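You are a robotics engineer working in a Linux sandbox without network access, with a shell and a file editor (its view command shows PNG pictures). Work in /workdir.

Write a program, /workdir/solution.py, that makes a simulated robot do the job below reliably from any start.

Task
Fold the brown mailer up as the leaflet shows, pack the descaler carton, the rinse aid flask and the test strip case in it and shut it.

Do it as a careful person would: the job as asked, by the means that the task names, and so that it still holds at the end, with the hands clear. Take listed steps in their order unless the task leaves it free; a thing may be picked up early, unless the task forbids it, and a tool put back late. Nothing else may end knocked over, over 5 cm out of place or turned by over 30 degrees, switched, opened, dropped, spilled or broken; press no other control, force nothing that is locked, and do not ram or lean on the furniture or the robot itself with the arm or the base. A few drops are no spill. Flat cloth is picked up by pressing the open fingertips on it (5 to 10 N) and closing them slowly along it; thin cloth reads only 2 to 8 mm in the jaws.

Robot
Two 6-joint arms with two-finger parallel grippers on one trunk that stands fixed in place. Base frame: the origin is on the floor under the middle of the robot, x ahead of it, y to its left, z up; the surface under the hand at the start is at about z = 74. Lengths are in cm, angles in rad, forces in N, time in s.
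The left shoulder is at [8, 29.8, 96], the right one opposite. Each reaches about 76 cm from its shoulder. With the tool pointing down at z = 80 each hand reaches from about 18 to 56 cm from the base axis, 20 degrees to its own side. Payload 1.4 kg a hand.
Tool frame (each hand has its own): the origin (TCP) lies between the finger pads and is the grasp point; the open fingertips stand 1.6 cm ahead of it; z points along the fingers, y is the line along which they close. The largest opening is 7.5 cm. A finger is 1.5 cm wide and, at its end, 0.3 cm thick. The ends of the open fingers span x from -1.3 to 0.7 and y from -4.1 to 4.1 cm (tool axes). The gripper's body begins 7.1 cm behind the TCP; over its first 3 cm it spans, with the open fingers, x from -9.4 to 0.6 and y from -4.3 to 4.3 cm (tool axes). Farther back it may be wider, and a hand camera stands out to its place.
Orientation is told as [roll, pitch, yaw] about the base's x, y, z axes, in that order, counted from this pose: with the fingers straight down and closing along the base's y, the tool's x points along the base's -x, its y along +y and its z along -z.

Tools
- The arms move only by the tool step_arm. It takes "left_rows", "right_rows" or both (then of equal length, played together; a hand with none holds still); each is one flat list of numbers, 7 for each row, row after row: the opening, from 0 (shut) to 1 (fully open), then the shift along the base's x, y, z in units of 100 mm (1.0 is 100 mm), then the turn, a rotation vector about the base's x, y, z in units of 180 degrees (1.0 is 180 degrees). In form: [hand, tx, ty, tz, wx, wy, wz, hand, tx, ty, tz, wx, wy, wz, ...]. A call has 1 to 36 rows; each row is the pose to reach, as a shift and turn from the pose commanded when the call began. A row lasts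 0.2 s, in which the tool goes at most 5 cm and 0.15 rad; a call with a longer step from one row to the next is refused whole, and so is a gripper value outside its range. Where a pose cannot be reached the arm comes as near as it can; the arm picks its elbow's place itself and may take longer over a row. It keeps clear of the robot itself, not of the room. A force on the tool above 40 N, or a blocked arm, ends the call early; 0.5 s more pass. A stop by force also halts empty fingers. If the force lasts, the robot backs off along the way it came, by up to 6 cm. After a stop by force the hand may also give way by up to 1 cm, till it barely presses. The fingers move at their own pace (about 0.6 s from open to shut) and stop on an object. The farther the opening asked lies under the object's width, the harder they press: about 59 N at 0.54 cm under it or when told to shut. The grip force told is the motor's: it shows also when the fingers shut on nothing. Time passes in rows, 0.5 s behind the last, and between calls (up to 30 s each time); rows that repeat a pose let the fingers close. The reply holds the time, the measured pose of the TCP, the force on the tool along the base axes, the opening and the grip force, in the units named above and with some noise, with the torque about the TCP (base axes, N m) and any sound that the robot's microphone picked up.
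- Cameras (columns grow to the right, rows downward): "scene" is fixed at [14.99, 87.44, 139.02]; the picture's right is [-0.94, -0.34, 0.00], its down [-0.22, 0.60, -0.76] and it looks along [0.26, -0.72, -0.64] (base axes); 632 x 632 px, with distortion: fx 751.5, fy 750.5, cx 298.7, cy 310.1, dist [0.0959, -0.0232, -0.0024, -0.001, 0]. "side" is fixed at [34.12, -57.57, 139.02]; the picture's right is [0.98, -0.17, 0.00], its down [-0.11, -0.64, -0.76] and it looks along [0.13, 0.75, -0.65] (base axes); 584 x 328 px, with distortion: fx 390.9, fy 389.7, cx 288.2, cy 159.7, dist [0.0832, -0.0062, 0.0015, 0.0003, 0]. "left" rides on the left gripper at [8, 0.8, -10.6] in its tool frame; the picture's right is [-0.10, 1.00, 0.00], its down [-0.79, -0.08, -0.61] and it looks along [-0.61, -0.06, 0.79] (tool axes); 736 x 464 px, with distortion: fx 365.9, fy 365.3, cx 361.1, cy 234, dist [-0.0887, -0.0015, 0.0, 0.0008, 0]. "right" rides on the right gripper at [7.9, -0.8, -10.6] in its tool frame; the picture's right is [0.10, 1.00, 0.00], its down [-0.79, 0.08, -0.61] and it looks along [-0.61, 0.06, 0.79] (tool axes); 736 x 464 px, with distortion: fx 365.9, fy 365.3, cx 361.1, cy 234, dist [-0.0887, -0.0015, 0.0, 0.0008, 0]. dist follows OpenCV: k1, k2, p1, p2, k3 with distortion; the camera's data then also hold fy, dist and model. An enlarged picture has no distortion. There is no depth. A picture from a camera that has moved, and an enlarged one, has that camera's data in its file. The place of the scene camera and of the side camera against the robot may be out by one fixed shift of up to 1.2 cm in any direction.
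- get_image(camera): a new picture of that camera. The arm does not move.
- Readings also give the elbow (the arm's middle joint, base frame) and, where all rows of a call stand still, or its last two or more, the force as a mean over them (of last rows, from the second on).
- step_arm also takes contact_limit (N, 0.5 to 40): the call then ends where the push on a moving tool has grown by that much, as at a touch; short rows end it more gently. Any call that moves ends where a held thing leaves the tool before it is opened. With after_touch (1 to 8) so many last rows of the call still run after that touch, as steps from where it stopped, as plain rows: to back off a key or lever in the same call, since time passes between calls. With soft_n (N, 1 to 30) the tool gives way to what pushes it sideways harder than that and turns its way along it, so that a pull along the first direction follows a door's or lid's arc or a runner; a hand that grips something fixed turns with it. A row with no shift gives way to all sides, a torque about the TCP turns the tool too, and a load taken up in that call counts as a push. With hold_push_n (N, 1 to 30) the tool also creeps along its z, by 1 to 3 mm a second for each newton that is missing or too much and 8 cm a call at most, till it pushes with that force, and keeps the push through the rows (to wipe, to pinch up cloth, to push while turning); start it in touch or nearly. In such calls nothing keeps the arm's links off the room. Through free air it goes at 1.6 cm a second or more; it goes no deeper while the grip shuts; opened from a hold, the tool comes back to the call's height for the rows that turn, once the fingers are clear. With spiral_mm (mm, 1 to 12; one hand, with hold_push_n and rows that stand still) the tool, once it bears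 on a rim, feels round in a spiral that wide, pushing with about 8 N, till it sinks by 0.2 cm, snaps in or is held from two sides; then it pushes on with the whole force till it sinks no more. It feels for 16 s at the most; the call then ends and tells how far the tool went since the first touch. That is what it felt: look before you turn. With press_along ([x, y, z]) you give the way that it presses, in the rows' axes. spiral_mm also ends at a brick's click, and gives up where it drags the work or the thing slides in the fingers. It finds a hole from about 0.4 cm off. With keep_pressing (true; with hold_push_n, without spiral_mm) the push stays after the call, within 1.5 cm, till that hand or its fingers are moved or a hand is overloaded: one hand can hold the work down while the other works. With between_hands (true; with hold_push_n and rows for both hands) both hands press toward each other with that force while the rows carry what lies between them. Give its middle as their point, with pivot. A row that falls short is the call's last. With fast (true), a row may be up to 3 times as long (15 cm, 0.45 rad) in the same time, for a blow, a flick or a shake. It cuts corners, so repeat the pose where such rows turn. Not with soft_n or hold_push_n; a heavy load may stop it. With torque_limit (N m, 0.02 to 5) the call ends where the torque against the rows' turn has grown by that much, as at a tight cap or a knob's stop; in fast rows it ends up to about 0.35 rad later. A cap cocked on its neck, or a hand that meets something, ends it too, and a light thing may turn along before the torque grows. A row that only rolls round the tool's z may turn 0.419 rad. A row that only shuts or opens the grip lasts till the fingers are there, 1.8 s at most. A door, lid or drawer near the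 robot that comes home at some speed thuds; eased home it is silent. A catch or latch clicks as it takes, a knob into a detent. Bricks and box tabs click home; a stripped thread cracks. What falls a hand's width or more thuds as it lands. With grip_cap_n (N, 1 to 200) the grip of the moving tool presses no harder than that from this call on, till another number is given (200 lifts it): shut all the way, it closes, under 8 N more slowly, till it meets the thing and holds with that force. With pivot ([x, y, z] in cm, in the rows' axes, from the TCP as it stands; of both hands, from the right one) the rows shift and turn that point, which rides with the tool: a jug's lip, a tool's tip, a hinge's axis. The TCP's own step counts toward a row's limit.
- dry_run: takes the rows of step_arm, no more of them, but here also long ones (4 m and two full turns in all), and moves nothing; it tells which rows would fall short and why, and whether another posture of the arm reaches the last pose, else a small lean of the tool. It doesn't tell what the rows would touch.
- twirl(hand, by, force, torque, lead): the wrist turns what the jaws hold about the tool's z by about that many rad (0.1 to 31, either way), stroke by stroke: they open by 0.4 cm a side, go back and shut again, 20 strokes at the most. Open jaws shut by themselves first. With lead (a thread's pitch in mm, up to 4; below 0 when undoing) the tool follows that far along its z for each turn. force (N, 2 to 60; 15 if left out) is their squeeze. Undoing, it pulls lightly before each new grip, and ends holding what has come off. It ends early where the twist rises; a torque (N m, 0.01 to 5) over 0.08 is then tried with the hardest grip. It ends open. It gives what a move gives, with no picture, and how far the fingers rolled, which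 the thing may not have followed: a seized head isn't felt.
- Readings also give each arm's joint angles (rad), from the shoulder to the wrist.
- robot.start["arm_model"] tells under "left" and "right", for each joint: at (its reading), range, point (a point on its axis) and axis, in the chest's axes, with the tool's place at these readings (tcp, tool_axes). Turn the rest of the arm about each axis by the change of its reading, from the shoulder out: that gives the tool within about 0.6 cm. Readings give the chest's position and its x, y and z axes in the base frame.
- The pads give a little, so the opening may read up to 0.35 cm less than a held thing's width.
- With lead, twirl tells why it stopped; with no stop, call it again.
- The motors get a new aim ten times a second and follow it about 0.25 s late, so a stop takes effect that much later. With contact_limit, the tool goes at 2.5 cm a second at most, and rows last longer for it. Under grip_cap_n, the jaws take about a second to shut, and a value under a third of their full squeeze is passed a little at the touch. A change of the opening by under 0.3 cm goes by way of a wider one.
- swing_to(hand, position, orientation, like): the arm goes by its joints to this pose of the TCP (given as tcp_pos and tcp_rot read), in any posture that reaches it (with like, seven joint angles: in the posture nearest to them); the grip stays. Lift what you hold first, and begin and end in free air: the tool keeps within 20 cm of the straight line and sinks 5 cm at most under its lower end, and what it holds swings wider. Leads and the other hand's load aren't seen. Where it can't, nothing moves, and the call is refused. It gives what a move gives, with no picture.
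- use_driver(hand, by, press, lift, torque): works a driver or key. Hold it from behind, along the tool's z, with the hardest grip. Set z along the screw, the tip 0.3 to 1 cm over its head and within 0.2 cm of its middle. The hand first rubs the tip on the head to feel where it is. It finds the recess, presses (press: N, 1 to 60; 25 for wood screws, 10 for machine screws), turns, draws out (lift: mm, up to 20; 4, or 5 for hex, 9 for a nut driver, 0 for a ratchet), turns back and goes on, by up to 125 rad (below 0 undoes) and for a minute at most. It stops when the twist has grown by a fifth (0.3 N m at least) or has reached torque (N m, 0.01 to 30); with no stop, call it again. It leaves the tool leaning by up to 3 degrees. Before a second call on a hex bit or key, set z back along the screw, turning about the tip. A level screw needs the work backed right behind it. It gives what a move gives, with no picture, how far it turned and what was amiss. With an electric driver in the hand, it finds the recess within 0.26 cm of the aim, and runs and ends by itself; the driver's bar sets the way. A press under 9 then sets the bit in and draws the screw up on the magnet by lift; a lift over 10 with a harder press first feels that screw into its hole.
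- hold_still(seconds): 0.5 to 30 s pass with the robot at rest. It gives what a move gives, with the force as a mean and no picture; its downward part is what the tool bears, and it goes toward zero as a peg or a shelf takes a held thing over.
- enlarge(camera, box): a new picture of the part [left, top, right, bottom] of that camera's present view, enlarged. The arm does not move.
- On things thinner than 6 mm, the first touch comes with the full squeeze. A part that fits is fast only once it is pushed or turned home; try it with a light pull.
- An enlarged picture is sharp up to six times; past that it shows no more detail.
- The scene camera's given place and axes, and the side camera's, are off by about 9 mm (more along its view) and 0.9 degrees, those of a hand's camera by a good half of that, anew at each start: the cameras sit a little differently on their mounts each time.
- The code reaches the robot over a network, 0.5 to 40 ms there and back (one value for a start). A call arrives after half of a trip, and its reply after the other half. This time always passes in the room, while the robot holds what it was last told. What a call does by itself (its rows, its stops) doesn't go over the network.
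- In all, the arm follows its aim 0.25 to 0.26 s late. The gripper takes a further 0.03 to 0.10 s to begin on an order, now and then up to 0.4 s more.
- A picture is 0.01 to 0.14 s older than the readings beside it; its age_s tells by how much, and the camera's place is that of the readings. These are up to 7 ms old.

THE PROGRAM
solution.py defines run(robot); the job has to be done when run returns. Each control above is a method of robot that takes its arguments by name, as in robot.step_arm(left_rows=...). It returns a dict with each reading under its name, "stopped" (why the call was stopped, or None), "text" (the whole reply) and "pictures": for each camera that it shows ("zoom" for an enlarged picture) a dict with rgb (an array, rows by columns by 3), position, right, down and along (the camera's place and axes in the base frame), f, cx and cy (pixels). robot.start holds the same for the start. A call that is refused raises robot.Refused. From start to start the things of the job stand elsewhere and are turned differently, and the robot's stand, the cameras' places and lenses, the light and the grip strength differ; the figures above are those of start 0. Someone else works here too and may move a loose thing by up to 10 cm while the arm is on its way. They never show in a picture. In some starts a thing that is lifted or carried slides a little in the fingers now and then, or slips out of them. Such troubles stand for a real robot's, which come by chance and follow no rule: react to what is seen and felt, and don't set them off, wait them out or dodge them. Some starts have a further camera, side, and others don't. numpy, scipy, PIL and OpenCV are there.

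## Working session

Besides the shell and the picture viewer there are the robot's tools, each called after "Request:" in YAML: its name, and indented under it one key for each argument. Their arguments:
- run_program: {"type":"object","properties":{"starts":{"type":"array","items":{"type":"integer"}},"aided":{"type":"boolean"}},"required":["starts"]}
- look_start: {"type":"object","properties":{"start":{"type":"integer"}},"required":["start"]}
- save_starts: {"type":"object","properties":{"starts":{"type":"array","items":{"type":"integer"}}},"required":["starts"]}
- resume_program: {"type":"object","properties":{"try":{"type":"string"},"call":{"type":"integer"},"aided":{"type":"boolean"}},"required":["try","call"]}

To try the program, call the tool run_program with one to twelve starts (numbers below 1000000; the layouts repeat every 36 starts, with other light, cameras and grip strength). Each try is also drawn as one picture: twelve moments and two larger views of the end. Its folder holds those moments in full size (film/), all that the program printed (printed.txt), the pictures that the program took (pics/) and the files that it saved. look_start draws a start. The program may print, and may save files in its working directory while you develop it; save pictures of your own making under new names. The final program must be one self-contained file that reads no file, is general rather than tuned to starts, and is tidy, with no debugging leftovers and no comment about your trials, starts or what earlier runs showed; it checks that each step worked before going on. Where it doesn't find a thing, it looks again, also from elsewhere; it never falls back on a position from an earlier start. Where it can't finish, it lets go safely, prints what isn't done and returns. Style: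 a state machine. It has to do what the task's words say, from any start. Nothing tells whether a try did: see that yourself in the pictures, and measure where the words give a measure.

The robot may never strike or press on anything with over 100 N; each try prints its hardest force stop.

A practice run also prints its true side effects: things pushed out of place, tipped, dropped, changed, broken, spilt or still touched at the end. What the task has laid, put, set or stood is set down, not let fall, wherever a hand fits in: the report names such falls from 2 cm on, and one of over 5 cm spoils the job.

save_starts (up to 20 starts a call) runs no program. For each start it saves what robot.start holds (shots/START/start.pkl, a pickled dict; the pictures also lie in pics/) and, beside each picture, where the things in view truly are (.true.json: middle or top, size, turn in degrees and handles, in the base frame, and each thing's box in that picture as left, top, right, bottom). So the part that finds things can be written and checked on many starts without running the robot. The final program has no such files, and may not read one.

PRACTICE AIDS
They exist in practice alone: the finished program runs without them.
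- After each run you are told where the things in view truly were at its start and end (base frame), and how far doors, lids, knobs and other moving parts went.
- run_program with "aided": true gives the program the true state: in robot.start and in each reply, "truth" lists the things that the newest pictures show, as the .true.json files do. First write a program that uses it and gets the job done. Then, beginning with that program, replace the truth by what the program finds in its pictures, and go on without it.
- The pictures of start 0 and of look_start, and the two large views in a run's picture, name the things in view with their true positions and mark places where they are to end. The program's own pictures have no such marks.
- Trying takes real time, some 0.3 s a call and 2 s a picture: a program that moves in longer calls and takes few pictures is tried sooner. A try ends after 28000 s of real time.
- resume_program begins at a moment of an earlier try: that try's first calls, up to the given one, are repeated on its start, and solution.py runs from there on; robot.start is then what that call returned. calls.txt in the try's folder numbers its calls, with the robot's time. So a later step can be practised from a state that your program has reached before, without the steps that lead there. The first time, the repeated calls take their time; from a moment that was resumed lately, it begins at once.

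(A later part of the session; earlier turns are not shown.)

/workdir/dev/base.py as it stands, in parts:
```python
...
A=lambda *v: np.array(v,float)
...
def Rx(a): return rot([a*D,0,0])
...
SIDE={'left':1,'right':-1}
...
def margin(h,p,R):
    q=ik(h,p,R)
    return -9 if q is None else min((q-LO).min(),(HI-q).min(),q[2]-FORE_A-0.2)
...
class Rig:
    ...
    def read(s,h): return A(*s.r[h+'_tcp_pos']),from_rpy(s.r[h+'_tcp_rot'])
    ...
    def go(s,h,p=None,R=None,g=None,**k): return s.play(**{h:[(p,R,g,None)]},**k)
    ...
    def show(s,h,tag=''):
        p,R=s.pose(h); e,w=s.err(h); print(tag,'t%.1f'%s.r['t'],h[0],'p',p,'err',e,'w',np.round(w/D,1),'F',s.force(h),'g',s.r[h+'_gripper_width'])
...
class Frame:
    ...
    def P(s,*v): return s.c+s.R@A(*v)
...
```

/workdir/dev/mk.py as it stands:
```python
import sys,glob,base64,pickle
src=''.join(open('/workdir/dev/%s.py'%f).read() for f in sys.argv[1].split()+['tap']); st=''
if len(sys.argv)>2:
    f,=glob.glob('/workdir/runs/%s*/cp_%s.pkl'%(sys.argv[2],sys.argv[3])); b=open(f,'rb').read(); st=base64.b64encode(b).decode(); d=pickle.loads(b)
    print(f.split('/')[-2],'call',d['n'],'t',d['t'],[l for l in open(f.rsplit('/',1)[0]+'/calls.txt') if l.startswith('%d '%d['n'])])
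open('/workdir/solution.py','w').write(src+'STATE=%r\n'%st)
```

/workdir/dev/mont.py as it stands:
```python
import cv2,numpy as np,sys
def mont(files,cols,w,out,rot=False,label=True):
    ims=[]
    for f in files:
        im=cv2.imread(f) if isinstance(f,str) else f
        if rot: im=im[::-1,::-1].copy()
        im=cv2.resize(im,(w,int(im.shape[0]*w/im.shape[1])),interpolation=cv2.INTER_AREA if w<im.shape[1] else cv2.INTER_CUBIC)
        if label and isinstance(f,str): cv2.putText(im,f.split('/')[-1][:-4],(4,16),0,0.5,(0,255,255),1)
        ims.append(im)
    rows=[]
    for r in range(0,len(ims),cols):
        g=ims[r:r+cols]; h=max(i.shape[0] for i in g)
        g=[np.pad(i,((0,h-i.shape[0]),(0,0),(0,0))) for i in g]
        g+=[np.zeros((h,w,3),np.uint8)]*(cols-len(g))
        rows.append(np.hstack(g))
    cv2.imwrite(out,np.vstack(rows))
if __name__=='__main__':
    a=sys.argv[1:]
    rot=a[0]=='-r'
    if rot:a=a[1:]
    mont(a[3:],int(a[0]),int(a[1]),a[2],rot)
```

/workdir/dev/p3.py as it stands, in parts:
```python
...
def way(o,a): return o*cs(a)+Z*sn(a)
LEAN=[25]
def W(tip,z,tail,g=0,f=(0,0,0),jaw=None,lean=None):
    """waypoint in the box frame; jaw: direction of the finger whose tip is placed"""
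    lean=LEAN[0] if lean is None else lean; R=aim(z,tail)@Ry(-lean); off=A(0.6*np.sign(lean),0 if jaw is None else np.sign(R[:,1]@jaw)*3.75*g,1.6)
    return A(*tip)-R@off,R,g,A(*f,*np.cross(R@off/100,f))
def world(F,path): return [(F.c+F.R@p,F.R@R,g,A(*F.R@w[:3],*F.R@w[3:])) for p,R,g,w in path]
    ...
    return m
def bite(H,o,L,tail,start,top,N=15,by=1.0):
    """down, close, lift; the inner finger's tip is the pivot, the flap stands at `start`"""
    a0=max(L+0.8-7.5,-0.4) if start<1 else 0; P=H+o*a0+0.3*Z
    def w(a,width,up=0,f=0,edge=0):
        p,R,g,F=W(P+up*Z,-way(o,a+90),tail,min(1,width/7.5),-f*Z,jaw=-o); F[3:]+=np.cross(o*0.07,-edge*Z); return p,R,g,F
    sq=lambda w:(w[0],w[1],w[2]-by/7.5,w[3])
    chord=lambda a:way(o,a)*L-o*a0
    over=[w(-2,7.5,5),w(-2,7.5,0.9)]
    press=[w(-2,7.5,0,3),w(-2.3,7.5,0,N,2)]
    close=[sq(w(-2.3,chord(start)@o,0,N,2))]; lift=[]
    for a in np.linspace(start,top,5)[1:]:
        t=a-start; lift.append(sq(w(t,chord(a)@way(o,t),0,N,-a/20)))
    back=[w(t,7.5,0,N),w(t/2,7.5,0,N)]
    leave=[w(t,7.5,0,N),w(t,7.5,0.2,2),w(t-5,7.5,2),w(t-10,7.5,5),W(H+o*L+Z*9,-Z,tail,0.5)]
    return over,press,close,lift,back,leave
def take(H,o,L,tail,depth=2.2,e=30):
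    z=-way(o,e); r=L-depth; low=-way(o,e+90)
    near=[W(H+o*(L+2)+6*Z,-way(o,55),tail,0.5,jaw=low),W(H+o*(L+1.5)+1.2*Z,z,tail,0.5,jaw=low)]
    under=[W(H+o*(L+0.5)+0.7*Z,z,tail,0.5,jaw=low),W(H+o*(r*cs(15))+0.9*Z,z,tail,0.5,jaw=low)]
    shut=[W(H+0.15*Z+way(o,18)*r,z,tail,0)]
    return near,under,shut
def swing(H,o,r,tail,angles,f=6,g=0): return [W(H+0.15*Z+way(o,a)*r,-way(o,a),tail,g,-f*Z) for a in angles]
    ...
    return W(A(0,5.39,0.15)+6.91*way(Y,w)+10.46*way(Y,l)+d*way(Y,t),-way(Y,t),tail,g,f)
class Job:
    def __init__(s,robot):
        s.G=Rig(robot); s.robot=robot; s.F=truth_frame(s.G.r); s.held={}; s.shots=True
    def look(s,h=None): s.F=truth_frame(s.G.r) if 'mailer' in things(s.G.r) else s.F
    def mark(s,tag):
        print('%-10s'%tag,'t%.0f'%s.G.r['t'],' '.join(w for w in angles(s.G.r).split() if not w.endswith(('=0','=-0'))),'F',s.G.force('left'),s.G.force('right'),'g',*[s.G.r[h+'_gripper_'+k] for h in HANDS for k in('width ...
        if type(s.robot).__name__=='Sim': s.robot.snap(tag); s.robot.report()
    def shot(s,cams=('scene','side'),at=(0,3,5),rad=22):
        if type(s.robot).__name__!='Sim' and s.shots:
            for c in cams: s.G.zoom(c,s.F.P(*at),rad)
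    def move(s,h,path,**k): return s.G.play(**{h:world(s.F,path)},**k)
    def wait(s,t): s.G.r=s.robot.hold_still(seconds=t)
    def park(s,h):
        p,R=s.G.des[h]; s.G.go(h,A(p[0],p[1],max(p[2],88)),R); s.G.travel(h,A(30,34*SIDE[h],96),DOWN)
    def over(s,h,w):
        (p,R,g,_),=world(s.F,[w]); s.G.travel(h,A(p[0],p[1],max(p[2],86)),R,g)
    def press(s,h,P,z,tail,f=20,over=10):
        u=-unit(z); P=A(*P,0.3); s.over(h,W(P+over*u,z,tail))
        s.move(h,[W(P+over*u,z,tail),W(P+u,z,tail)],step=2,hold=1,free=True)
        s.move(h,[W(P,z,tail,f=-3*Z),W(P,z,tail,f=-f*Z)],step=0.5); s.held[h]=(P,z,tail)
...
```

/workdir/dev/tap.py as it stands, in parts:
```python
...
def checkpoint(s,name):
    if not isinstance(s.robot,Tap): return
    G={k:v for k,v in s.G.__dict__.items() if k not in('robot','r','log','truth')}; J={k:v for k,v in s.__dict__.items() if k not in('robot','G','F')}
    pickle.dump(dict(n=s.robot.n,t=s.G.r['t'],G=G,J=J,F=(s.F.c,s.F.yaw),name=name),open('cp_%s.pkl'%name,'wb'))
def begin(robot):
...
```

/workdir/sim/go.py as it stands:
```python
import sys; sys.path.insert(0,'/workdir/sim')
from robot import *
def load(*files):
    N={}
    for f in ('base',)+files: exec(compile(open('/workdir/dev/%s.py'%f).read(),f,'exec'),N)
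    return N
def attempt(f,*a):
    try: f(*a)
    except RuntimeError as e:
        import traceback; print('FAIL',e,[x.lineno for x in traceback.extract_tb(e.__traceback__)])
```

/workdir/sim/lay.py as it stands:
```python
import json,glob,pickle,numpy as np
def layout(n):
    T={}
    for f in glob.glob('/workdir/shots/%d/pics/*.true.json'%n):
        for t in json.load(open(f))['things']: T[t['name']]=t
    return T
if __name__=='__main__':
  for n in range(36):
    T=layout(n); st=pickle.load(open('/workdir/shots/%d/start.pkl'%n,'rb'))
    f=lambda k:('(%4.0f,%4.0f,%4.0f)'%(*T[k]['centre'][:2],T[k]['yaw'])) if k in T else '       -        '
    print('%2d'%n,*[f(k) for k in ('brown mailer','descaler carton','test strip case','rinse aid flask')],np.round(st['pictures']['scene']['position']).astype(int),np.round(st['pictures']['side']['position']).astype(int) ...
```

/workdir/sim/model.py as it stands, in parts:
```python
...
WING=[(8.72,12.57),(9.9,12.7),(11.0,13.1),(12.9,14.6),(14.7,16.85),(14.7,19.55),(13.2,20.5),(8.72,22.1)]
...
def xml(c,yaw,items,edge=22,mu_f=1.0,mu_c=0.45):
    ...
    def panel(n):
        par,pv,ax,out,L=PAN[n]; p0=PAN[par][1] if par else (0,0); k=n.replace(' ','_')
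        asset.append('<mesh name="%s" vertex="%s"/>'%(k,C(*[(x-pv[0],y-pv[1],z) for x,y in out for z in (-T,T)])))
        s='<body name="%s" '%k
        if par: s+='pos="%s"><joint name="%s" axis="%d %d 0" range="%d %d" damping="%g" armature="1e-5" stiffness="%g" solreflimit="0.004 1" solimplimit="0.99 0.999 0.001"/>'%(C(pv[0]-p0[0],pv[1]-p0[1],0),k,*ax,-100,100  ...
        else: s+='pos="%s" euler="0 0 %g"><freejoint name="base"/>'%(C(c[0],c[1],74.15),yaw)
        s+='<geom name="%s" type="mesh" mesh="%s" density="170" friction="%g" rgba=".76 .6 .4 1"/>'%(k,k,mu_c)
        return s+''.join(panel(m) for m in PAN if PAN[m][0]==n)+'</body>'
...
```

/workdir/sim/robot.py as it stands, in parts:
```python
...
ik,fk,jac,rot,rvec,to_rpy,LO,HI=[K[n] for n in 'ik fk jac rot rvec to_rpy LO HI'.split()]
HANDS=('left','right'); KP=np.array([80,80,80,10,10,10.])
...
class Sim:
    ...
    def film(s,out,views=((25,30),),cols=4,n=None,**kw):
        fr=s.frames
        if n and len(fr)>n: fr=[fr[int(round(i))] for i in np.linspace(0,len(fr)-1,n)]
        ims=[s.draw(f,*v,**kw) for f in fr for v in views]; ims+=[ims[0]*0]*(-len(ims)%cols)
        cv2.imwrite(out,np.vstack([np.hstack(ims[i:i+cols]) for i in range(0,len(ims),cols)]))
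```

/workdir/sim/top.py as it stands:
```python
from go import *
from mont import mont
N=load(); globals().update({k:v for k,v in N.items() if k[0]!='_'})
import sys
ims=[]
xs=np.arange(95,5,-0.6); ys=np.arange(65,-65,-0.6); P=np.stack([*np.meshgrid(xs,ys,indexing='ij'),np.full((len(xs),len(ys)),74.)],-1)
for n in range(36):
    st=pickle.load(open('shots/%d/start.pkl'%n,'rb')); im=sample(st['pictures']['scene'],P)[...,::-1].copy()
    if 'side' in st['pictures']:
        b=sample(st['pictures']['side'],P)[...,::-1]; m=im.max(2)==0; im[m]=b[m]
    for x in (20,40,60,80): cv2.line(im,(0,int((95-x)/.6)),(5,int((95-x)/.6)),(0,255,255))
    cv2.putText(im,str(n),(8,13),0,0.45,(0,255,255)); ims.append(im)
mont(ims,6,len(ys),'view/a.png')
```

View /workdir/view/a.png

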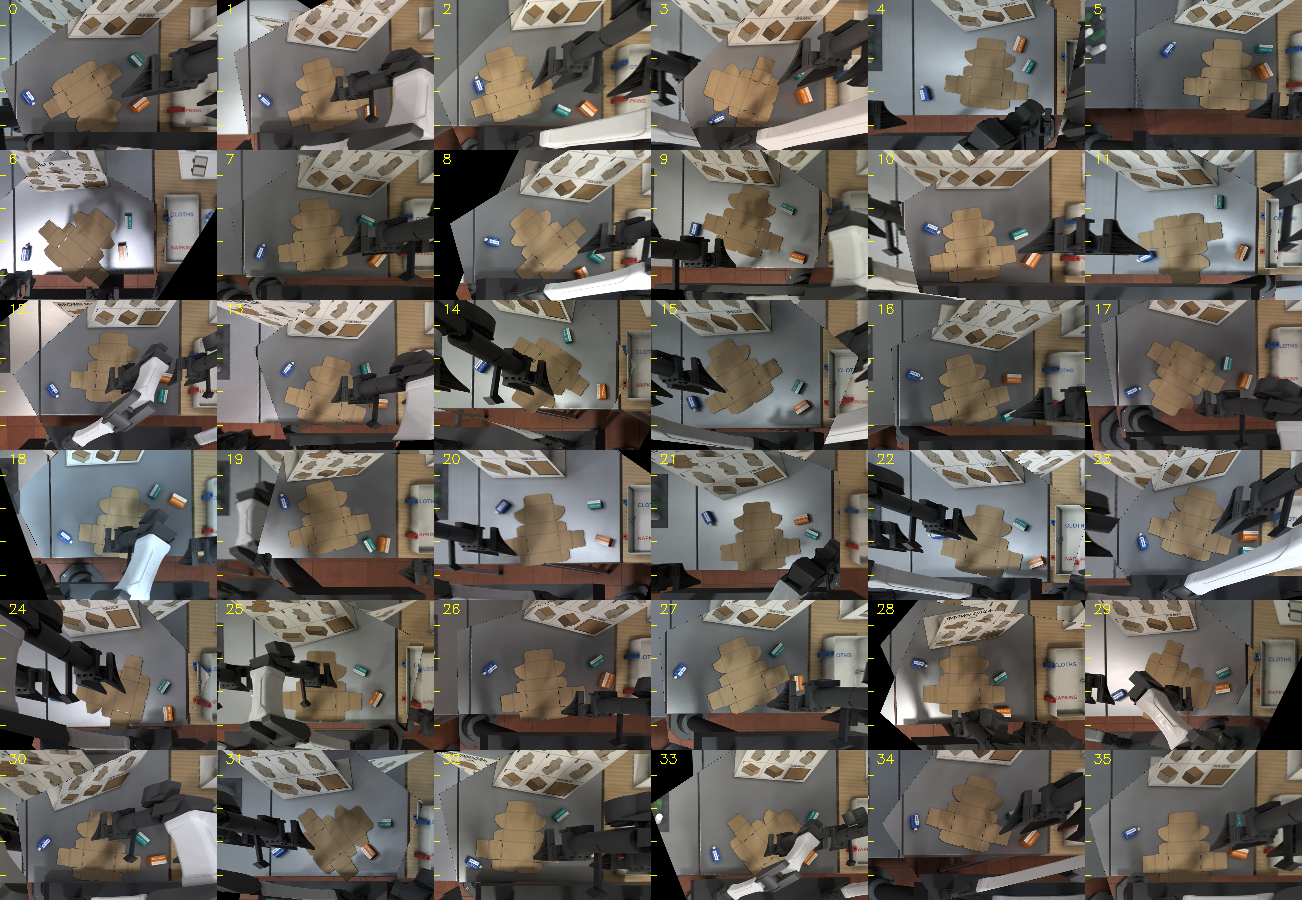

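```bash
cd /workdir
cat > sim/t4.py <<'E'
from go import *
from lay import layout
N=load('p3'); globals().update({k:v for k,v in N.items() if k[0]!='_'})
def plat(h,p,R):
    q=ik(h,p,R); Wc=p-4.4*R[:,0]-16.63*R[:,2]; a=-SIDE[h]*q[0]; ph=q[1]+q[2]+q[3]-np.pi; u=A(np.cos(a),np.sin(a),0)
    j4=Wc+7.4*(u*np.sin(ph)+Z*np.cos(ph))*A(1,1,1)
    pts=[(p+R@A(8.7,0,-11.5),3),(p+R@A(-9,0,-7.8),2),(p+R@A(-4.4,0,-19.6),3.2),(Wc,4),(j4,4.5)]
    return min(np.hypot(max(P[0]-15,0),max(P[2]-89,0))-r for P,r in pts)
def ok(h,F,path):
    m=9
    for p,R,g,w in world(F,path):
        m=min(m,margin(h,p,R))
        if m<0.03 or plat(h,p,R)<1: return -1
    return m
FL={'front':(A(0,-5.39,0),-Y,6.91,(-6,-3,3,6)),'right':(A(17.41,0,0),X,6.89,(0,)),'left':(A(-17.41,0,0),-X,6.89,(0,)),'tuck':(A(0,22.76,0),Y,6.24,(0,))}
def options(F,name,h,top):
    H0,o,L,offs=FL[name]; t0=np.cross(Z,o); best=[]
    for part in ('pry','take'):
        b=-1
        for sg in (1,-1):
            for lean in (28,14,0,-14):
                LEAN[0]=lean
                for d in offs:
                    H=H0+d*t0; tail=sg*t0
                    if part=='pry': over,press,close,lift,back,leave=bite(H,o,L,tail,0,33); path=[over[0],lift[1],lift[-1]]
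                    else: near,under,shut=take(H,o,L,tail); path=near+shut+swing(H,o,4.7,tail,np.linspace(30,top,5))
                    b=max(b,ok(h,F,path))
        best.append(b)
    return best
if __name__=='__main__':
  for n in range(36):
    m=layout(n)['brown mailer']; F=Frame(m['centre'],m['yaw']); out=''
    for name in FL:
        r={h:options(F,name,h,90) for h in HANDS}
        out+=' | %s pry:%s take:%s'%(name,*[''.join(h[0] if r[h][i]>0 else '-' for h in HANDS) for i in (0,1)])
        if name=='front': out+=' full:'+''.join(h[0] if options(F,name,h,150)[1]>0 else '-' for h in HANDS)
    print('%2d (%2.0f,%3.0f,%4.0f)'%(n,*F.c[:2],F.yaw),out)
E
time sim/run sim/t4.py
```

```text
 0 (41, 18, 122)  | front pry:l- take:-- full:-- | right pry:l- take:-- | left pry:-r take:-r | tuck pry:lr take:--
 1 (30, -1, -74)  | front pry:lr take:-- full:-- | right pry:-r take:-r | left pry:l- take:-- | tuck pry:l- take:--
 2 (37, 19, -73)  | front pry:l- take:-- full:-- | right pry:lr take:-r | left pry:l- take:-- | tuck pry:-- take:--
 3 (36,  4, -19)  | front pry:lr take:-r full:-- | right pry:-- take:-- | left pry:-- take:-- | tuck pry:l- take:l-
 4 (41, -7, -96)  | front pry:lr take:-- full:-- | right pry:-r take:-r | left pry:l- take:l- | tuck pry:-- take:--
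 5 (42,-16, -94)  | front pry:-r take:-- full:-- | right pry:-r take:-r | left pry:lr take:l- | tuck pry:-- take:--
 6 (33, 21,-132)  | front pry:l- take:-- full:-- | right pry:-- take:-- | left pry:l- take:-- | tuck pry:-r take:--
 7 (36,  7, -83)  | front pry:lr take:-- full:-- | right pry:lr take:-r | left pry:l- take:l- | tuck pry:-- take:--
 8 (35, -5, -48)  | front pry:lr take:-- full:-- | right pry:-r take:-- | left pry:l- take:-- | tuck pry:l- take:--
 9 (46,  9,-107)  | front pry:lr take:-- full:-- | right pry:lr take:-r | left pry:l- take:-- | tuck pry:-- take:--
10 (29,  7, -83)  | front pry:lr take:-- full:-- | right pry:lr take:-r | left pry:l- take:-- | tuck pry:l- take:--
11 (43,  7,  98)  | front pry:l- take:-- full:-- | right pry:l- take:l- | left pry:-r take:-r | tuck pry:l- take:--
12 (45, -2, -93)  | front pry:lr take:-- full:-- | right pry:-r take:-r | left pry:l- take:l- | tuck pry:-- take:--
13 (32,  0,-106)  | front pry:lr take:-- full:-- | right pry:-r take:-- | left pry:l- take:l- | tuck pry:-r take:--
14 (55, -9,  56)  | front pry:-r take:-- full:-- | right pry:-- take:-- | left pry:-r take:-r | tuck pry:-r take:--
15 (45,  9, -59)  | front pry:l- take:l- full:-- | right pry:-r take:-- | left pry:l- take:l- | tuck pry:-- take:--
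16 (34,  2, -75)  | front pry:lr take:-- full:-- | right pry:-r take:-r | left pry:l- take:-- | tuck pry:-- take:--
17 (52,  5,  60)  | front pry:-r take:-- full:-- | right pry:l- take:-- | left pry:lr take:-r | tuck pry:lr take:--
18 (42, -5, -97)  | front pry:lr take:-- full:-- | right pry:-r take:-r | left pry:l- take:l- | tuck pry:-- take:--
19 (46, -2, -77)  | front pry:l- take:-- full:-- | right pry:-r take:-r | left pry:l- take:l- | tuck pry:-- take:--
20 (42, -2, -83)  | front pry:lr take:-- full:-- | right pry:-r take:-r | left pry:l- take:l- | tuck pry:-- take:--
21 (37,  2, -85)  | front pry:lr take:-- full:-- | right pry:-r take:-r | left pry:l- take:l- | tuck pry:-- take:--
22 (32, -2,-101)  | front pry:lr take:-- full:-- | right pry:-r take:-- | left pry:l- take:l- | tuck pry:-r take:--
23 (43,  4,-106)  | front pry:lr take:-- full:-- | right pry:lr take:-r | left pry:l- take:l- | tuck pry:-- take:--
24 (38,-11, -14)  | front pry:lr take:-r full:-- | right pry:-r take:-- | left pry:lr take:-- | tuck pry:l- take:l-
25 (33,  2, -92)  | front pry:lr take:-- full:-- | right pry:lr take:-r | left pry:l- take:l- | tuck pry:-- take:--
26 (34,  4, -83)  | front pry:lr take:-- full:-- | right pry:-r take:-r | left pry:l- take:l- | tuck pry:-- take:--
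27 (40,  8, -69)  | front pry:l- take:-- full:-- | right pry:-r take:-r | left pry:l- take:l- | tuck pry:-- take:--
28 (38, 10, -92)  | front pry:lr take:-- full:-- | right pry:lr take:-r | left pry:l- take:l- | tuck pry:-- take:--
29 (46, 17, 161)  | front pry:l- take:l- full:l- | right pry:lr take:-- | left pry:-- take:-- | tuck pry:lr take:-r
30 (28,  9, -96)  | front pry:lr take:-- full:-- | right pry:-r take:-- | left pry:l- take:l- | tuck pry:l- take:--
31 (39,  1,-143)  | front pry:lr take:l- full:-- | right pry:-r take:-- | left pry:l- take:-- | tuck pry:-r take:--
32 (33, 16, -95)  | front pry:lr take:-- full:-- | right pry:lr take:-r | left pry:l- take:l- | tuck pry:-- take:--
33 (35,  0,-141)  | front pry:lr take:-- full:-- | right pry:-r take:-- | left pry:l- take:-- | tuck pry:-r take:--
34 (46,  8,-106)  | front pry:lr take:-- full:-- | right pry:lr take:-r | left pry:l- take:l- | tuck pry:-- take:--
35 (28,  8, -88)  | front pry:l- take:-- full:-- | right pry:lr take:-r | left pry:l- take:l- | tuck pry:l- take:--
real	0m18.066s
user	0m17.391s
sys	0m0.086s
```

```bash
cd /workdir
python3 - <<'E'
s=open('dev/p3.py').read()
a=s.index('def bite('); b=s.index('class Job')
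s=s[:a]+'''def edge_lift(H,o,L,tail,e0=80,depth=2.5,lean=None,pre=5):
    """the outer finger's inner face lifts the flap's edge and stands it up"""
    def w(a,e,bite,f,out=0,up=0,g=1): return W(H+0.15*Z+way(o,a)*L-bite*way(o,e)+out*o+up*Z,-way(o,e),tail,g,f,jaw=o,lean=lean)
    N=np.zeros(3)
    over=[w(0,e0,0.15,N,1.2,6),w(0,e0,0.15,N,1.2,0.8)]
    press=[w(0,e0,0.15,-3*Z,1.2),w(0,e0,0.15,-5*Z,1.2)]
    slide=[w(0,e0,0.15,-4*Z-(pre+3)*o),w(0,e0,0.15,-1*Z-(pre+1)*o)]
    lift=[w(a,e0,0.15,-pre*way(o,a)+a/25*way(o,a+90)) for a in (8,16,26,36,46)]
    stand=[w(a,e,b,-f*way(o,a)+2.5*way(o,a+90),0.15) for a,e,b,f in ((60,e0,depth*0.3,4),(75,e0,depth*0.7,2),(88,88,depth,0))]
    shut=[w(88,88,depth,N,0.15,g=0)]
    return over,press,slide,lift,stand,shut
def turned(path,about,Q,shift=0):
    return [(about+Q@(p-about)+shift,Q@R,g,A(*Q@w[:3],*Q@w[3:])) for p,R,g,w in path]
def loaded(w,f,m=(0,0,0)): return w[0],w[1],w[2],A(*f,*m)
'''+s[b:]
a=s.index('    def press(')
s=s[:a]+'''    def hold(s,h,P,tail,lean=28,f=22,e=None):
        w=lambda up,f=0:W(A(*P,0.3+up),-Z,tail,1,-f*Z,lean=lean)
        s.over(h,w(12)); s.move(h,[w(10),w(0.8)],step=2,hold=1,free=True); s.move(h,[w(0,3),w(0,3),w(0,f)],step=0.4); s.held[h]=(P,tail,lean)
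    def let_go(s,h):
        P,tail,lean=s.held.pop(h); w=lambda up:W(A(*P,0.3+up),-Z,tail,1,lean=lean); s.move(h,[w(0),w(1.5),w(12)],step=1.5)
    def lift(s,h,H,o,L,tail,**k):
        over,press,slide,lift,stand,shut=edge_lift(H,o,L,tail,**k); s.over(h,over[0]); s.move(h,over,hold=1,free=True)
        s.move(h,press,step=0.4); s.mark('down'); s.move(h,slide,step=0.4,hold=1); s.mark('slid'); s.G.show(h); s.move(h,lift,step=1); s.mark('lifted'); s.move(h,stand,step=1); s.mark('stood'); s.G.show(h)
        return shut
    def crank(s,h,grip,steps):
        C=A(0,12.3,0.15); path=[]
        for w,l,down in steps:
            k=(0.317*(0.47*w+5)+0.29*(0.47*(w-l)+5))*D/0.069
            p,=turned([grip],C,Rx(l),A(0,5.39,0.15)+6.91*way(Y,w)-C); f=k*way(Y,w+90)-down*way(Y,w); lid=A(0,5.39,0.15)+6.91*way(Y,w)
            path.append(loaded(p,f,np.cross((lid-p[0])/100,f)-0.29*(0.47*(w-l)+5)*D*X))
        s.move(h,path,step=1)
'''
open('dev/p4.py','w').write(s)
E
cat > dev/e8.py <<'E'
def work(s):
    s.park('left'); s.park('right')
    s.hold('left',(-4,-1.2),Y,28)
    shut=s.lift('right',A(8.72,17.6,0),X,6.0,Y,e0=80,depth=4,lean=32); s.move('right',shut,hold=4); s.mark('gripped'); checkpoint(s,'wing')
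    for st in ((15,0,0),(30,0,0),(50,5,0),(70,10,2),(90,15,4),(110,20,6)):
        s.crank('right',shut[0],[st]); s.mark('crank %d'%st[0])
    s.shot(); s.let_go('left')
    for st in ((125,22,6),(140,24,4),(152,25,3)):
        s.crank('right',shut[0],[st]); s.mark('crank %d'%st[0])
    s.shot(); s.wait(8); checkpoint(s,'over')
    s.crank('right',shut[0],[(135,25,3),(120,25,2),(105,25,0)]); s.mark('eased'); p,R=s.G.des['right']; s.G.go('right',p,R,0.3,hold=2); s.G.go('right',p-8*R[:,2],R); s.mark('back'); s.shot()
def run(robot): work(begin(robot))
E
cat > sim/t2.py <<'E'
from go import *
import sys
N=load('p4','tap',sys.argv[1]); globals().update({k:v for k,v in N.items() if k[0]!='_'})
r=Sim((41.6,-2.1),-83,edge=22,err=0,seed=1); s=Job(r)
attempt(work,s)
r.film('view/a.png',views=((75,20),),cols=5,span=50,W=320,H=240,at=(0,6,8))
E
sed -i 's/\*ax,-100,100/*ax,-160,100/' sim/model.py; time sim/run sim/t2.py e8 | cut -c1-170
```

```text
down       t16 [41.6, -2.1, 74.2] y-83 t0 F [ 0.3 -0.1 28.3] [ 2.8  0.1 10.4] g 7.5 0 7.5 0
slid       t17 [41.6, -2.1, 74.2] y-83 t0 F [ 0.3 -0.1 28.3] [-17.4 -12.    4.3] g 7.5 0 7.51 2.1
 t17.1 r p [ 59.76 -11.21  76.35] err [ 0.35  0.01 -0.05] w [ 0.4 -0.8  0.1] F [-17.4 -12.    4.3] g 7.51
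lifted     t19 [41.6, -2.1, 74.2] y-83 t0 RLW=47 F [ 0.3 -0.1 28.2] [-3.3 -6.5 -1.5] g 7.5 0 7.51 1.5
stood      t21 [41.8, -1.9, 74.2] y-81 t0 RLW=45 F [ 0.2 -0.3 28.1] [-23.  -17.8   5.5] g 7.5 0 7.51 2.6
 t21.1 r p [60.44 -8.12 79.87] err [-1.06  2.91 -1.92] w [4.9 2.  2.9] F [-23.  -17.8   5.5] g 7.51
gripped    t23 [41.9, -1.8, 74.1] y-81 t0 RLW=30 F [ 0.2 -0.3 28. ] [19.4  3.4  1.9] g 7.5 0 0.09 2.4
crank 15   t24 [41.9, -1.8, 74.2] y-81 t0 RLW=27 F [ 0.2 -0.2 28. ] [15.1  6.4 -0.4] g 7.5 0 0.08 0.0
crank 30   t25 [41.9, -1.8, 74.2] y-81 t0 RLW=27 F [ 0.2 -0.2 27.9] [17.5  6.7 -0.6] g 7.5 0 0.08 0
crank 50   t26 [41.9, -1.9, 74.2] y-81 t0 RLW=27 F [ 0.2 -0.2 27.9] [15.1  5.9 -0.2] g 7.5 0 0.08 0
crank 70   t27 [41.9, -1.9, 74.2] y-81 t0 RLW=27 F [ 0.2 -0.1 27.8] [12.5  5.5 -1.1] g 7.5 0 0.08 0
crank 90   t28 [41.9, -1.9, 74.2] y-81 t0 RLW=27 F [ 0.2 -0.1 27.8] [10.9  5.2 -2.2] g 7.5 0 0.08 0
crank 110  t29 [41.9, -1.9, 74.2] y-81 t0 RLW=27 F [ 0.2 -0.1 27.7] [ 9.9  5.1 -3.6] g 7.5 0 0.08 0
crank 125  t33 [41.9, -1.9, 74.2] y-81 t0 RLW=27 F [-0.2  1.3 -5.5] [ 9.4  5.1 -4.5] g 7.5 0.0 0.08 0
crank 140  t34 [41.9, -1.9, 74.2] y-81 t0 RLW=27 F [-0.2  1.3 -5.5] [ 9.   4.9 -5.5] g 7.5 0.0 0.08 0
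crank 152  t35 [42.0, -1.9, 74.2] y-80 t0 RLW=27 F [-0.2  1.3 -5.5] [-1.2  0.5 14.6] g 7.5 0 0.08 0
eased      t45 [42.1, -1.8, 74.2] y-80 t0 RLW=27 F [-0.1  1.2 -5.4] [-8.  -3.9  1.6] g 7.5 0.0 0.08 0.0
back       t47 [42.1, -1.8, 74.2] y-80 t0 RLW=27 F [-0.1  1.1 -5.4] [10.1  5.2 -3.6] g 7.5 0.0 2.25 0
real	0m6.500s
user	0m6.322s
sys	0m0.078s
```

View /workdir/view/a.png

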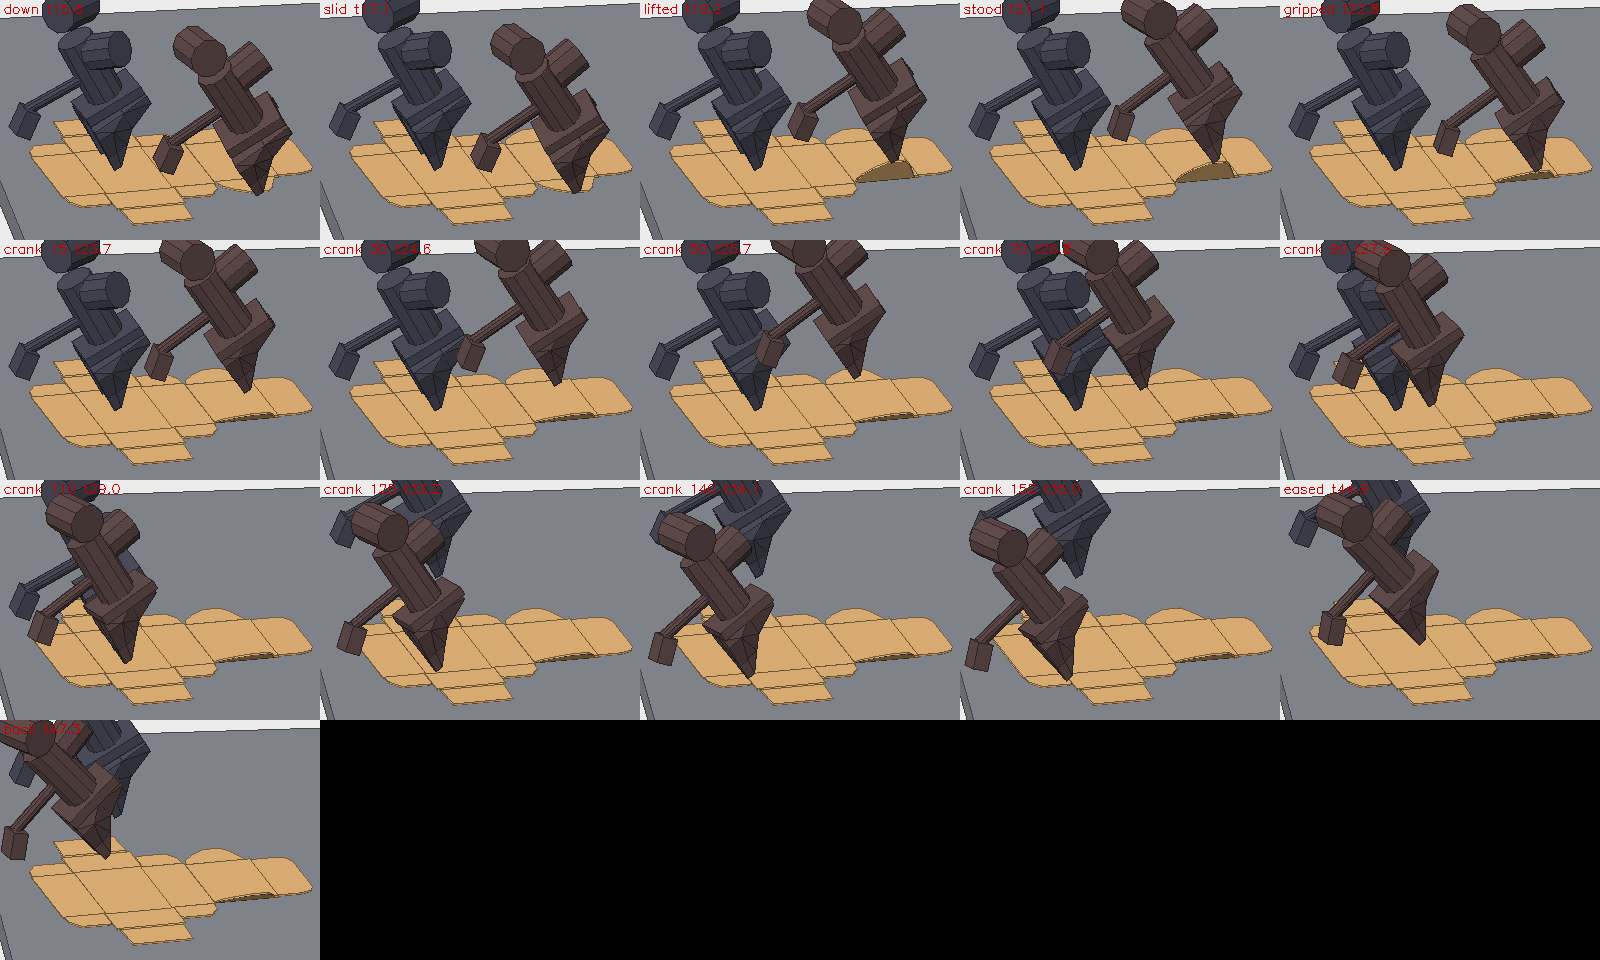

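```bash
cd /workdir; python3 - <<'E'
s=open('dev/p4.py').read()
s=s.replace("lift=[w(a,e0,0.15,-pre*way(o,a)+a/25*way(o,a+90)) for a in (8,16,26,36,46)]","lift=[w(a,e0,0.15,-pre*min(1,(80-a)/40)*way(o,a)+a/35*way(o,a+90)) for a in (8,16,26,36,46,58)]")
s=s.replace("((60,e0,depth*0.3,4),(75,e0,depth*0.7,2),(88,88,depth,0))","((70,e0,depth*0.3,1),(80,e0,depth*0.7,0),(88,88,depth,0))")
open('dev/p4.py','w').write(s)
E
sim/run sim/t2.py e8 | cut -c1-170; sim/run dev/mk.py "base p4 e8"
```

```text
down       t16 [41.6, -2.1, 74.2] y-83 t0 F [ 0.3 -0.1 28.3] [ 2.8  0.1 10.4] g 7.5 0 7.5 0
slid       t17 [41.6, -2.1, 74.2] y-83 t0 F [ 0.3 -0.1 28.3] [-17.4 -12.    4.3] g 7.5 0 7.51 2.1
 t17.1 r p [ 59.76 -11.21  76.35] err [ 0.35  0.01 -0.05] w [ 0.4 -0.8  0.1] F [-17.4 -12.    4.3] g 7.51
lifted     t20 [41.6, -2.1, 74.2] y-83 t0 RLW=56 F [ 0.3 -0.1 28.2] [-3.6 -5.  -2.8] g 7.5 0 7.5 0.9
stood      t21 [41.7, -2.1, 74.2] y-83 t0 RLW=28 F [ 0.3 -0.1 28.1] [-21.2 -11.6   0.9] g 7.5 0 7.5 0.0
 t21.3 r p [59.2  -3.14 78.49] err [ 0.17 -2.07 -0.54] w [-3.3  0.5 -1.9] F [-21.2 -11.6   0.9] g 7.5
gripped    t23 [41.7, -2.1, 74.2] y-83 t0 RLW=28 F [ 0.2 -0.1 28.1] [19.   8.4 -1.2] g 7.5 0 0.08 0
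crank 15   t24 [41.7, -2.1, 74.2] y-83 t0 RLW=28 F [ 0.2 -0.1 28.1] [15.4  6.  -1.6] g 7.5 0 0.08 0
crank 30   t25 [41.7, -2.1, 74.2] y-83 t0 RLW=28 F [ 0.2 -0.1 28. ] [17.7  6.8 -0.6] g 7.5 0 0.08 0
crank 50   t26 [41.7, -2.1, 74.2] y-83 t0 RLW=28 F [ 0.2 -0.2 28. ] [15.1  5.9 -0.2] g 7.5 0 0.08 0
crank 70   t27 [41.7, -2.1, 74.2] y-83 t0 RLW=28 F [ 0.2 -0.2 28. ] [12.5  5.5 -1.1] g 7.5 0 0.08 0
crank 90   t28 [41.7, -2.1, 74.2] y-83 t0 RLW=28 F [ 0.2 -0.2 27.9] [10.9  5.2 -2.2] g 7.5 0 0.08 0
crank 110  t29 [41.7, -2.1, 74.2] y-83 t0 RLW=28 F [ 0.2 -0.2 27.9] [ 9.9  5.1 -3.6] g 7.5 0 0.08 0
crank 125  t33 [41.7, -2.1, 74.2] y-83 t0 RLW=28 F [-0.4  1.1 -5.5] [ 9.4  5.1 -4.5] g 7.5 0 0.08 0
crank 140  t34 [41.7, -2.1, 74.2] y-83 t0 RLW=28 F [-0.4  1.1 -5.5] [ 9.   4.9 -5.5] g 7.5 0.0 0.08 0
crank 152  t35 [41.7, -2.1, 74.2] y-82 t0 RLW=28 F [-0.4  1.1 -5.5] [-1.2  0.3 14.4] g 7.5 0.0 0.08 0
eased      t45 [41.9, -2.0, 74.2] y-82 t0 RLW=28 F [-0.3  1.  -5.4] [-8.  -3.9  1.6] g 7.5 0.0 0.08 0.0
back       t48 [41.9, -2.0, 74.2] y-82 t0 RLW=28 F [-0.3  1.  -5.4] [10.1  5.2 -3.6] g 7.5 0.0 2.25 0
```

Request:
run_program:
  starts: [20]
  aided: true

```text
start 20: the program ran to its end; ended at 50 s after 34 calls; force stops 0; side effects: none; picture: runs/018_start20/film.png
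truly, at the start (base frame, cm): brown mailer middle [41.6, -2.1, 74.1], turned -83.0 degrees; descaler carton middle [42.7, -38.3, 74.9], turned -108.0 degrees; brown mailer inside top [42.0, -2.0, 74.3], turned -83.0 degrees; rinse aid flask middle [62.6, 20.5, 75.0], turned 138.0 degrees; test strip case middle [63.7, -33.5, 74.8], turned 97.0 degrees; brown mailer right front ear middle [34.5, -15.0, 74.1], turned to -0.0 degrees (shut 90.0, open 0.0); brown mailer front wall middle [32.9, -3.2, 74.1], turned to -0.0 degrees (shut 90.0, open 0.0); brown mailer right outer wall middle [43.3, -15.3, 74.1], turned to -0.0 degrees (shut 90.0, open 0.0); brown mailer right wall top middle [43.7, -19.0, 74.1], turned to 0.0 degrees (shut 90.0, open 0.0); brown mailer right inner wall middle [44.2, -22.7, 74.1], turned to 0.0 degrees (shut 90.0, open 0.0); brown mailer right back ear middle [51.7, -12.8, 74.1], turned to 0.0 degrees (shut 90.0, open 0.0); brown mailer left inner wall middle [39.1, 18.6, 74.1], turned to 0.0 degrees (shut 90.0, open 0.0); cream pot middle [63.3, 61.0, 77.1], turned 90.0 degrees; brown mailer left front ear middle [31.5, 8.6, 74.1], turned to -0.0 degrees (shut 90.0, open 0.0); brown mailer back wall middle [50.4, -1.0, 74.1], turned to -0.0 degrees (shut 90.0, open 0.0); brown mailer left wall top middle [39.5, 14.9, 74.1], turned to 0.0 degrees (shut 90.0, open 0.0)
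truly, at the end (base frame, cm): brown mailer middle [41.7, -2.1, 74.2], turned -83.0 degrees; descaler carton middle [42.7, -38.3, 74.9], turned -108.0 degrees; brown mailer inside top [42.1, -2.0, 74.3], turned -83.0 degrees; rinse aid flask middle [62.6, 20.5, 75.0], turned 138.0 degrees; test strip case middle [63.7, -33.5, 74.8], turned 97.0 degrees; brown mailer front wall middle [33.0, -3.2, 74.2], turned to 0.2 degrees (shut 90.0, open 0.0); brown mailer left outer wall middle [40.0, 11.1, 74.2], turned to 0.0 degrees (shut 90.0, open 0.0); brown mailer left front ear middle [31.5, 8.6, 74.2], turned to 0.0 degrees (shut 90.0, open 0.0); brown mailer back wall middle [50.5, -0.9, 74.2], turned to -0.0 degrees (shut 90.0, open 0.0); brown mailer right front ear middle [34.6, -15.0, 74.2], turned to -0.0 degrees (shut 90.0, open 0.0); brown mailer left back ear middle [48.8, 10.8, 74.2], turned to 0.0 degrees (shut 90.0, open 0.0); brown mailer left wall top middle [39.5, 14.9, 74.2], turned to -0.0 degrees (shut 90.0, open 0.0); brown mailer right outer wall middle [43.4, -15.2, 74.2], turned to -0.0 degrees (shut 90.0, open 0.0); brown mailer right wall top middle [43.9, -19.0, 74.2], turned to 0.0 degrees (shut 90.0, open 0.0); brown mailer left inner wall middle [39.0, 18.6, 74.2], turned to -0.0 degrees (shut 90.0, open 0.0); brown mailer right inner wall middle [44.4, -22.7, 74.2], turned to -0.0 degrees (shut 90.0, open 0.0)
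truly, parts that move: brown mailer right front ear turns from 90 (shut) to 0 (open) degrees: -0 at the start, -0 to -0 on the way, -0 at the end; brown mailer front wall turns from 90 (shut) to 0 (open) degrees: -0 at the start, -0 to 0.2 on the way, 0.2 at the end; brown mailer right outer wall turns from 90 (shut) to 0 (open) degrees: -0 at the start, -0 to -0 on the way, -0 at the end; brown mailer right wall top turns from 90 (shut) to 0 (open) degrees: 0 at the start, 0 to 0 on the way, 0 at the end; brown mailer right inner wall turns from 90 (shut) to 0 (open) degrees: 0 at the start, 0 to 0 on the way, -0 at the end; brown mailer right back ear turns from 90 (shut) to 0 (open) degrees: 0 at the start, 0 to 0 on the way, 0 at the end; brown mailer left inner wall turns from 90 (shut) to 0 (open) degrees: 0 at the start, 0 to 0 on the way, -0 at the end; brown mailer left front ear turns from 90 (shut) to 0 (open) degrees: -0 at the start, -0 to -0 on the way, 0 at the end
down       t17 [41.6, -2.1, 74.1] y-83.0 t0 F [-3.6  2.1 26.4] [-1.3  0.3  9.2] g 7.52 0.1 7.5 0.1
slid       t18 [41.7, -2.1, 74.1] y-83.0 t0 F [-3.5  1.9 27.8] [-3.8 -5.4  2.8] g 7.52 0.1 7.51 0.1
 t18.5 r p [ 59.72 -10.62  76.71] err [ 0.39 -0.58 -0.41] w [-0.7 -0.8 -0.3] F [-3.8 -5.4  2.8] g 7.51
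lifted     t21 [41.7, -2.1, 74.1] y-83.0 t0 F [-2.2  1.5 26.8] [-0.8 -1.1 -1.1] g 7.52 0.0 7.51 0.0
stood      t23 [41.7, -2.1, 74.1] y-83.0 t0 F [-3.8  2.4 26.4] [-5.7 -3.1  0.3] g 7.52 0.1 7.51 0.2
 t22.7 r p [59.01 -2.92 78.32] err [ 0.37 -2.28 -0.37] w [-4.1  0.2 -2. ] F [-5.7 -3.1  0.3] g 7.51
gripped    t24 [41.7, -2.1, 74.1] y-83.0 t0 F [-3.3  1.9 26.5] [4.4 0.9 0. ] g 7.52 0.2 0.0 40.0
crank 15   t25 [41.7, -2.1, 74.1] y-83.0 t0 F [-3.1  2.2 26.6] [ 2.5  1.1 -0.6] g 7.52 0.1 0.0 39.9
crank 30   t26 [41.7, -2.1, 74.1] y-83.0 t0 F [-2.3  1.1 26.8] [ 5.1  2.1 -0.5] g 7.52 0.1 0.0 40.0
crank 50   t28 [41.7, -2.1, 74.1] y-83.0 t0 F [-2.4  2.  26. ] [ 4.3  2.2 -0.5] g 7.52 0.2 0.0 39.9
crank 70   t29 [41.7, -2.1, 74.1] y-83.0 t0 F [-2.6  2.  27.3] [ 3.1  1.6 -0.2] g 7.52 0.0 0.0 40.1
crank 90   t30 [41.7, -2.1, 74.1] y-83.0 t0 F [-2.   3.3 27. ] [ 2.5  0.7 -1.2] g 7.52 0.0 0.0 39.7
crank 110  t31 [41.7, -2.1, 74.1] y-83.0 t0 F [-2.6  1.9 27.3] [ 2.2  1.9 -1.5] g 7.52 0.1 0.0 40.4
  !! 32.8 left hand out of reach, approached as far as the arm can: row 7 (row 7: the arm would meet the other arm; short by 1.1 cm and 0.0 rad)
  !! 33.5 right hand out of reach, approached as far as the arm can: row 1 (row 1: the arm would meet the other arm; short by 0.9 cm and 0.017 rad)
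crank 125  t34 [41.7, -2.1, 74.1] y-83.0 t0 F [-2.1  1.8  2.4] [ 3.4  1.5 -0.7] g 7.52 0.1 0.0 40.2
crank 140  t36 [41.7, -2.1, 74.1] y-83.0 t0 F [-1.4  0.9  0.6] [ 2.1  0.7 -1.5] g 7.53 0.0 0.0 39.8
crank 152  t37 [41.7, -2.1, 74.2] y-83.0 t0 F [-0.1  0.3  0.2] [-0.7 -0.5  4.7] g 7.53 0.1 0.0 39.8
  !! 47.0 right hand out of reach, approached as far as the arm can: row 6 (row 6: the arm would meet the other arm; short by 1.4 cm and 0.035 rad)
eased      t47 [41.7, -2.1, 74.2] y-83.0 t0 F [-1.   0.6 -0.2] [-2.2 -1.6 -0.6] g 7.53 0.1 0.0 39.6
back       t50 [41.7, -2.1, 74.2] y-83.0 t0 F [-0.5 -0.1 -0.1] [ 2.7 -0.5 -0.5] g 7.53 0.0 2.22 0.1
```

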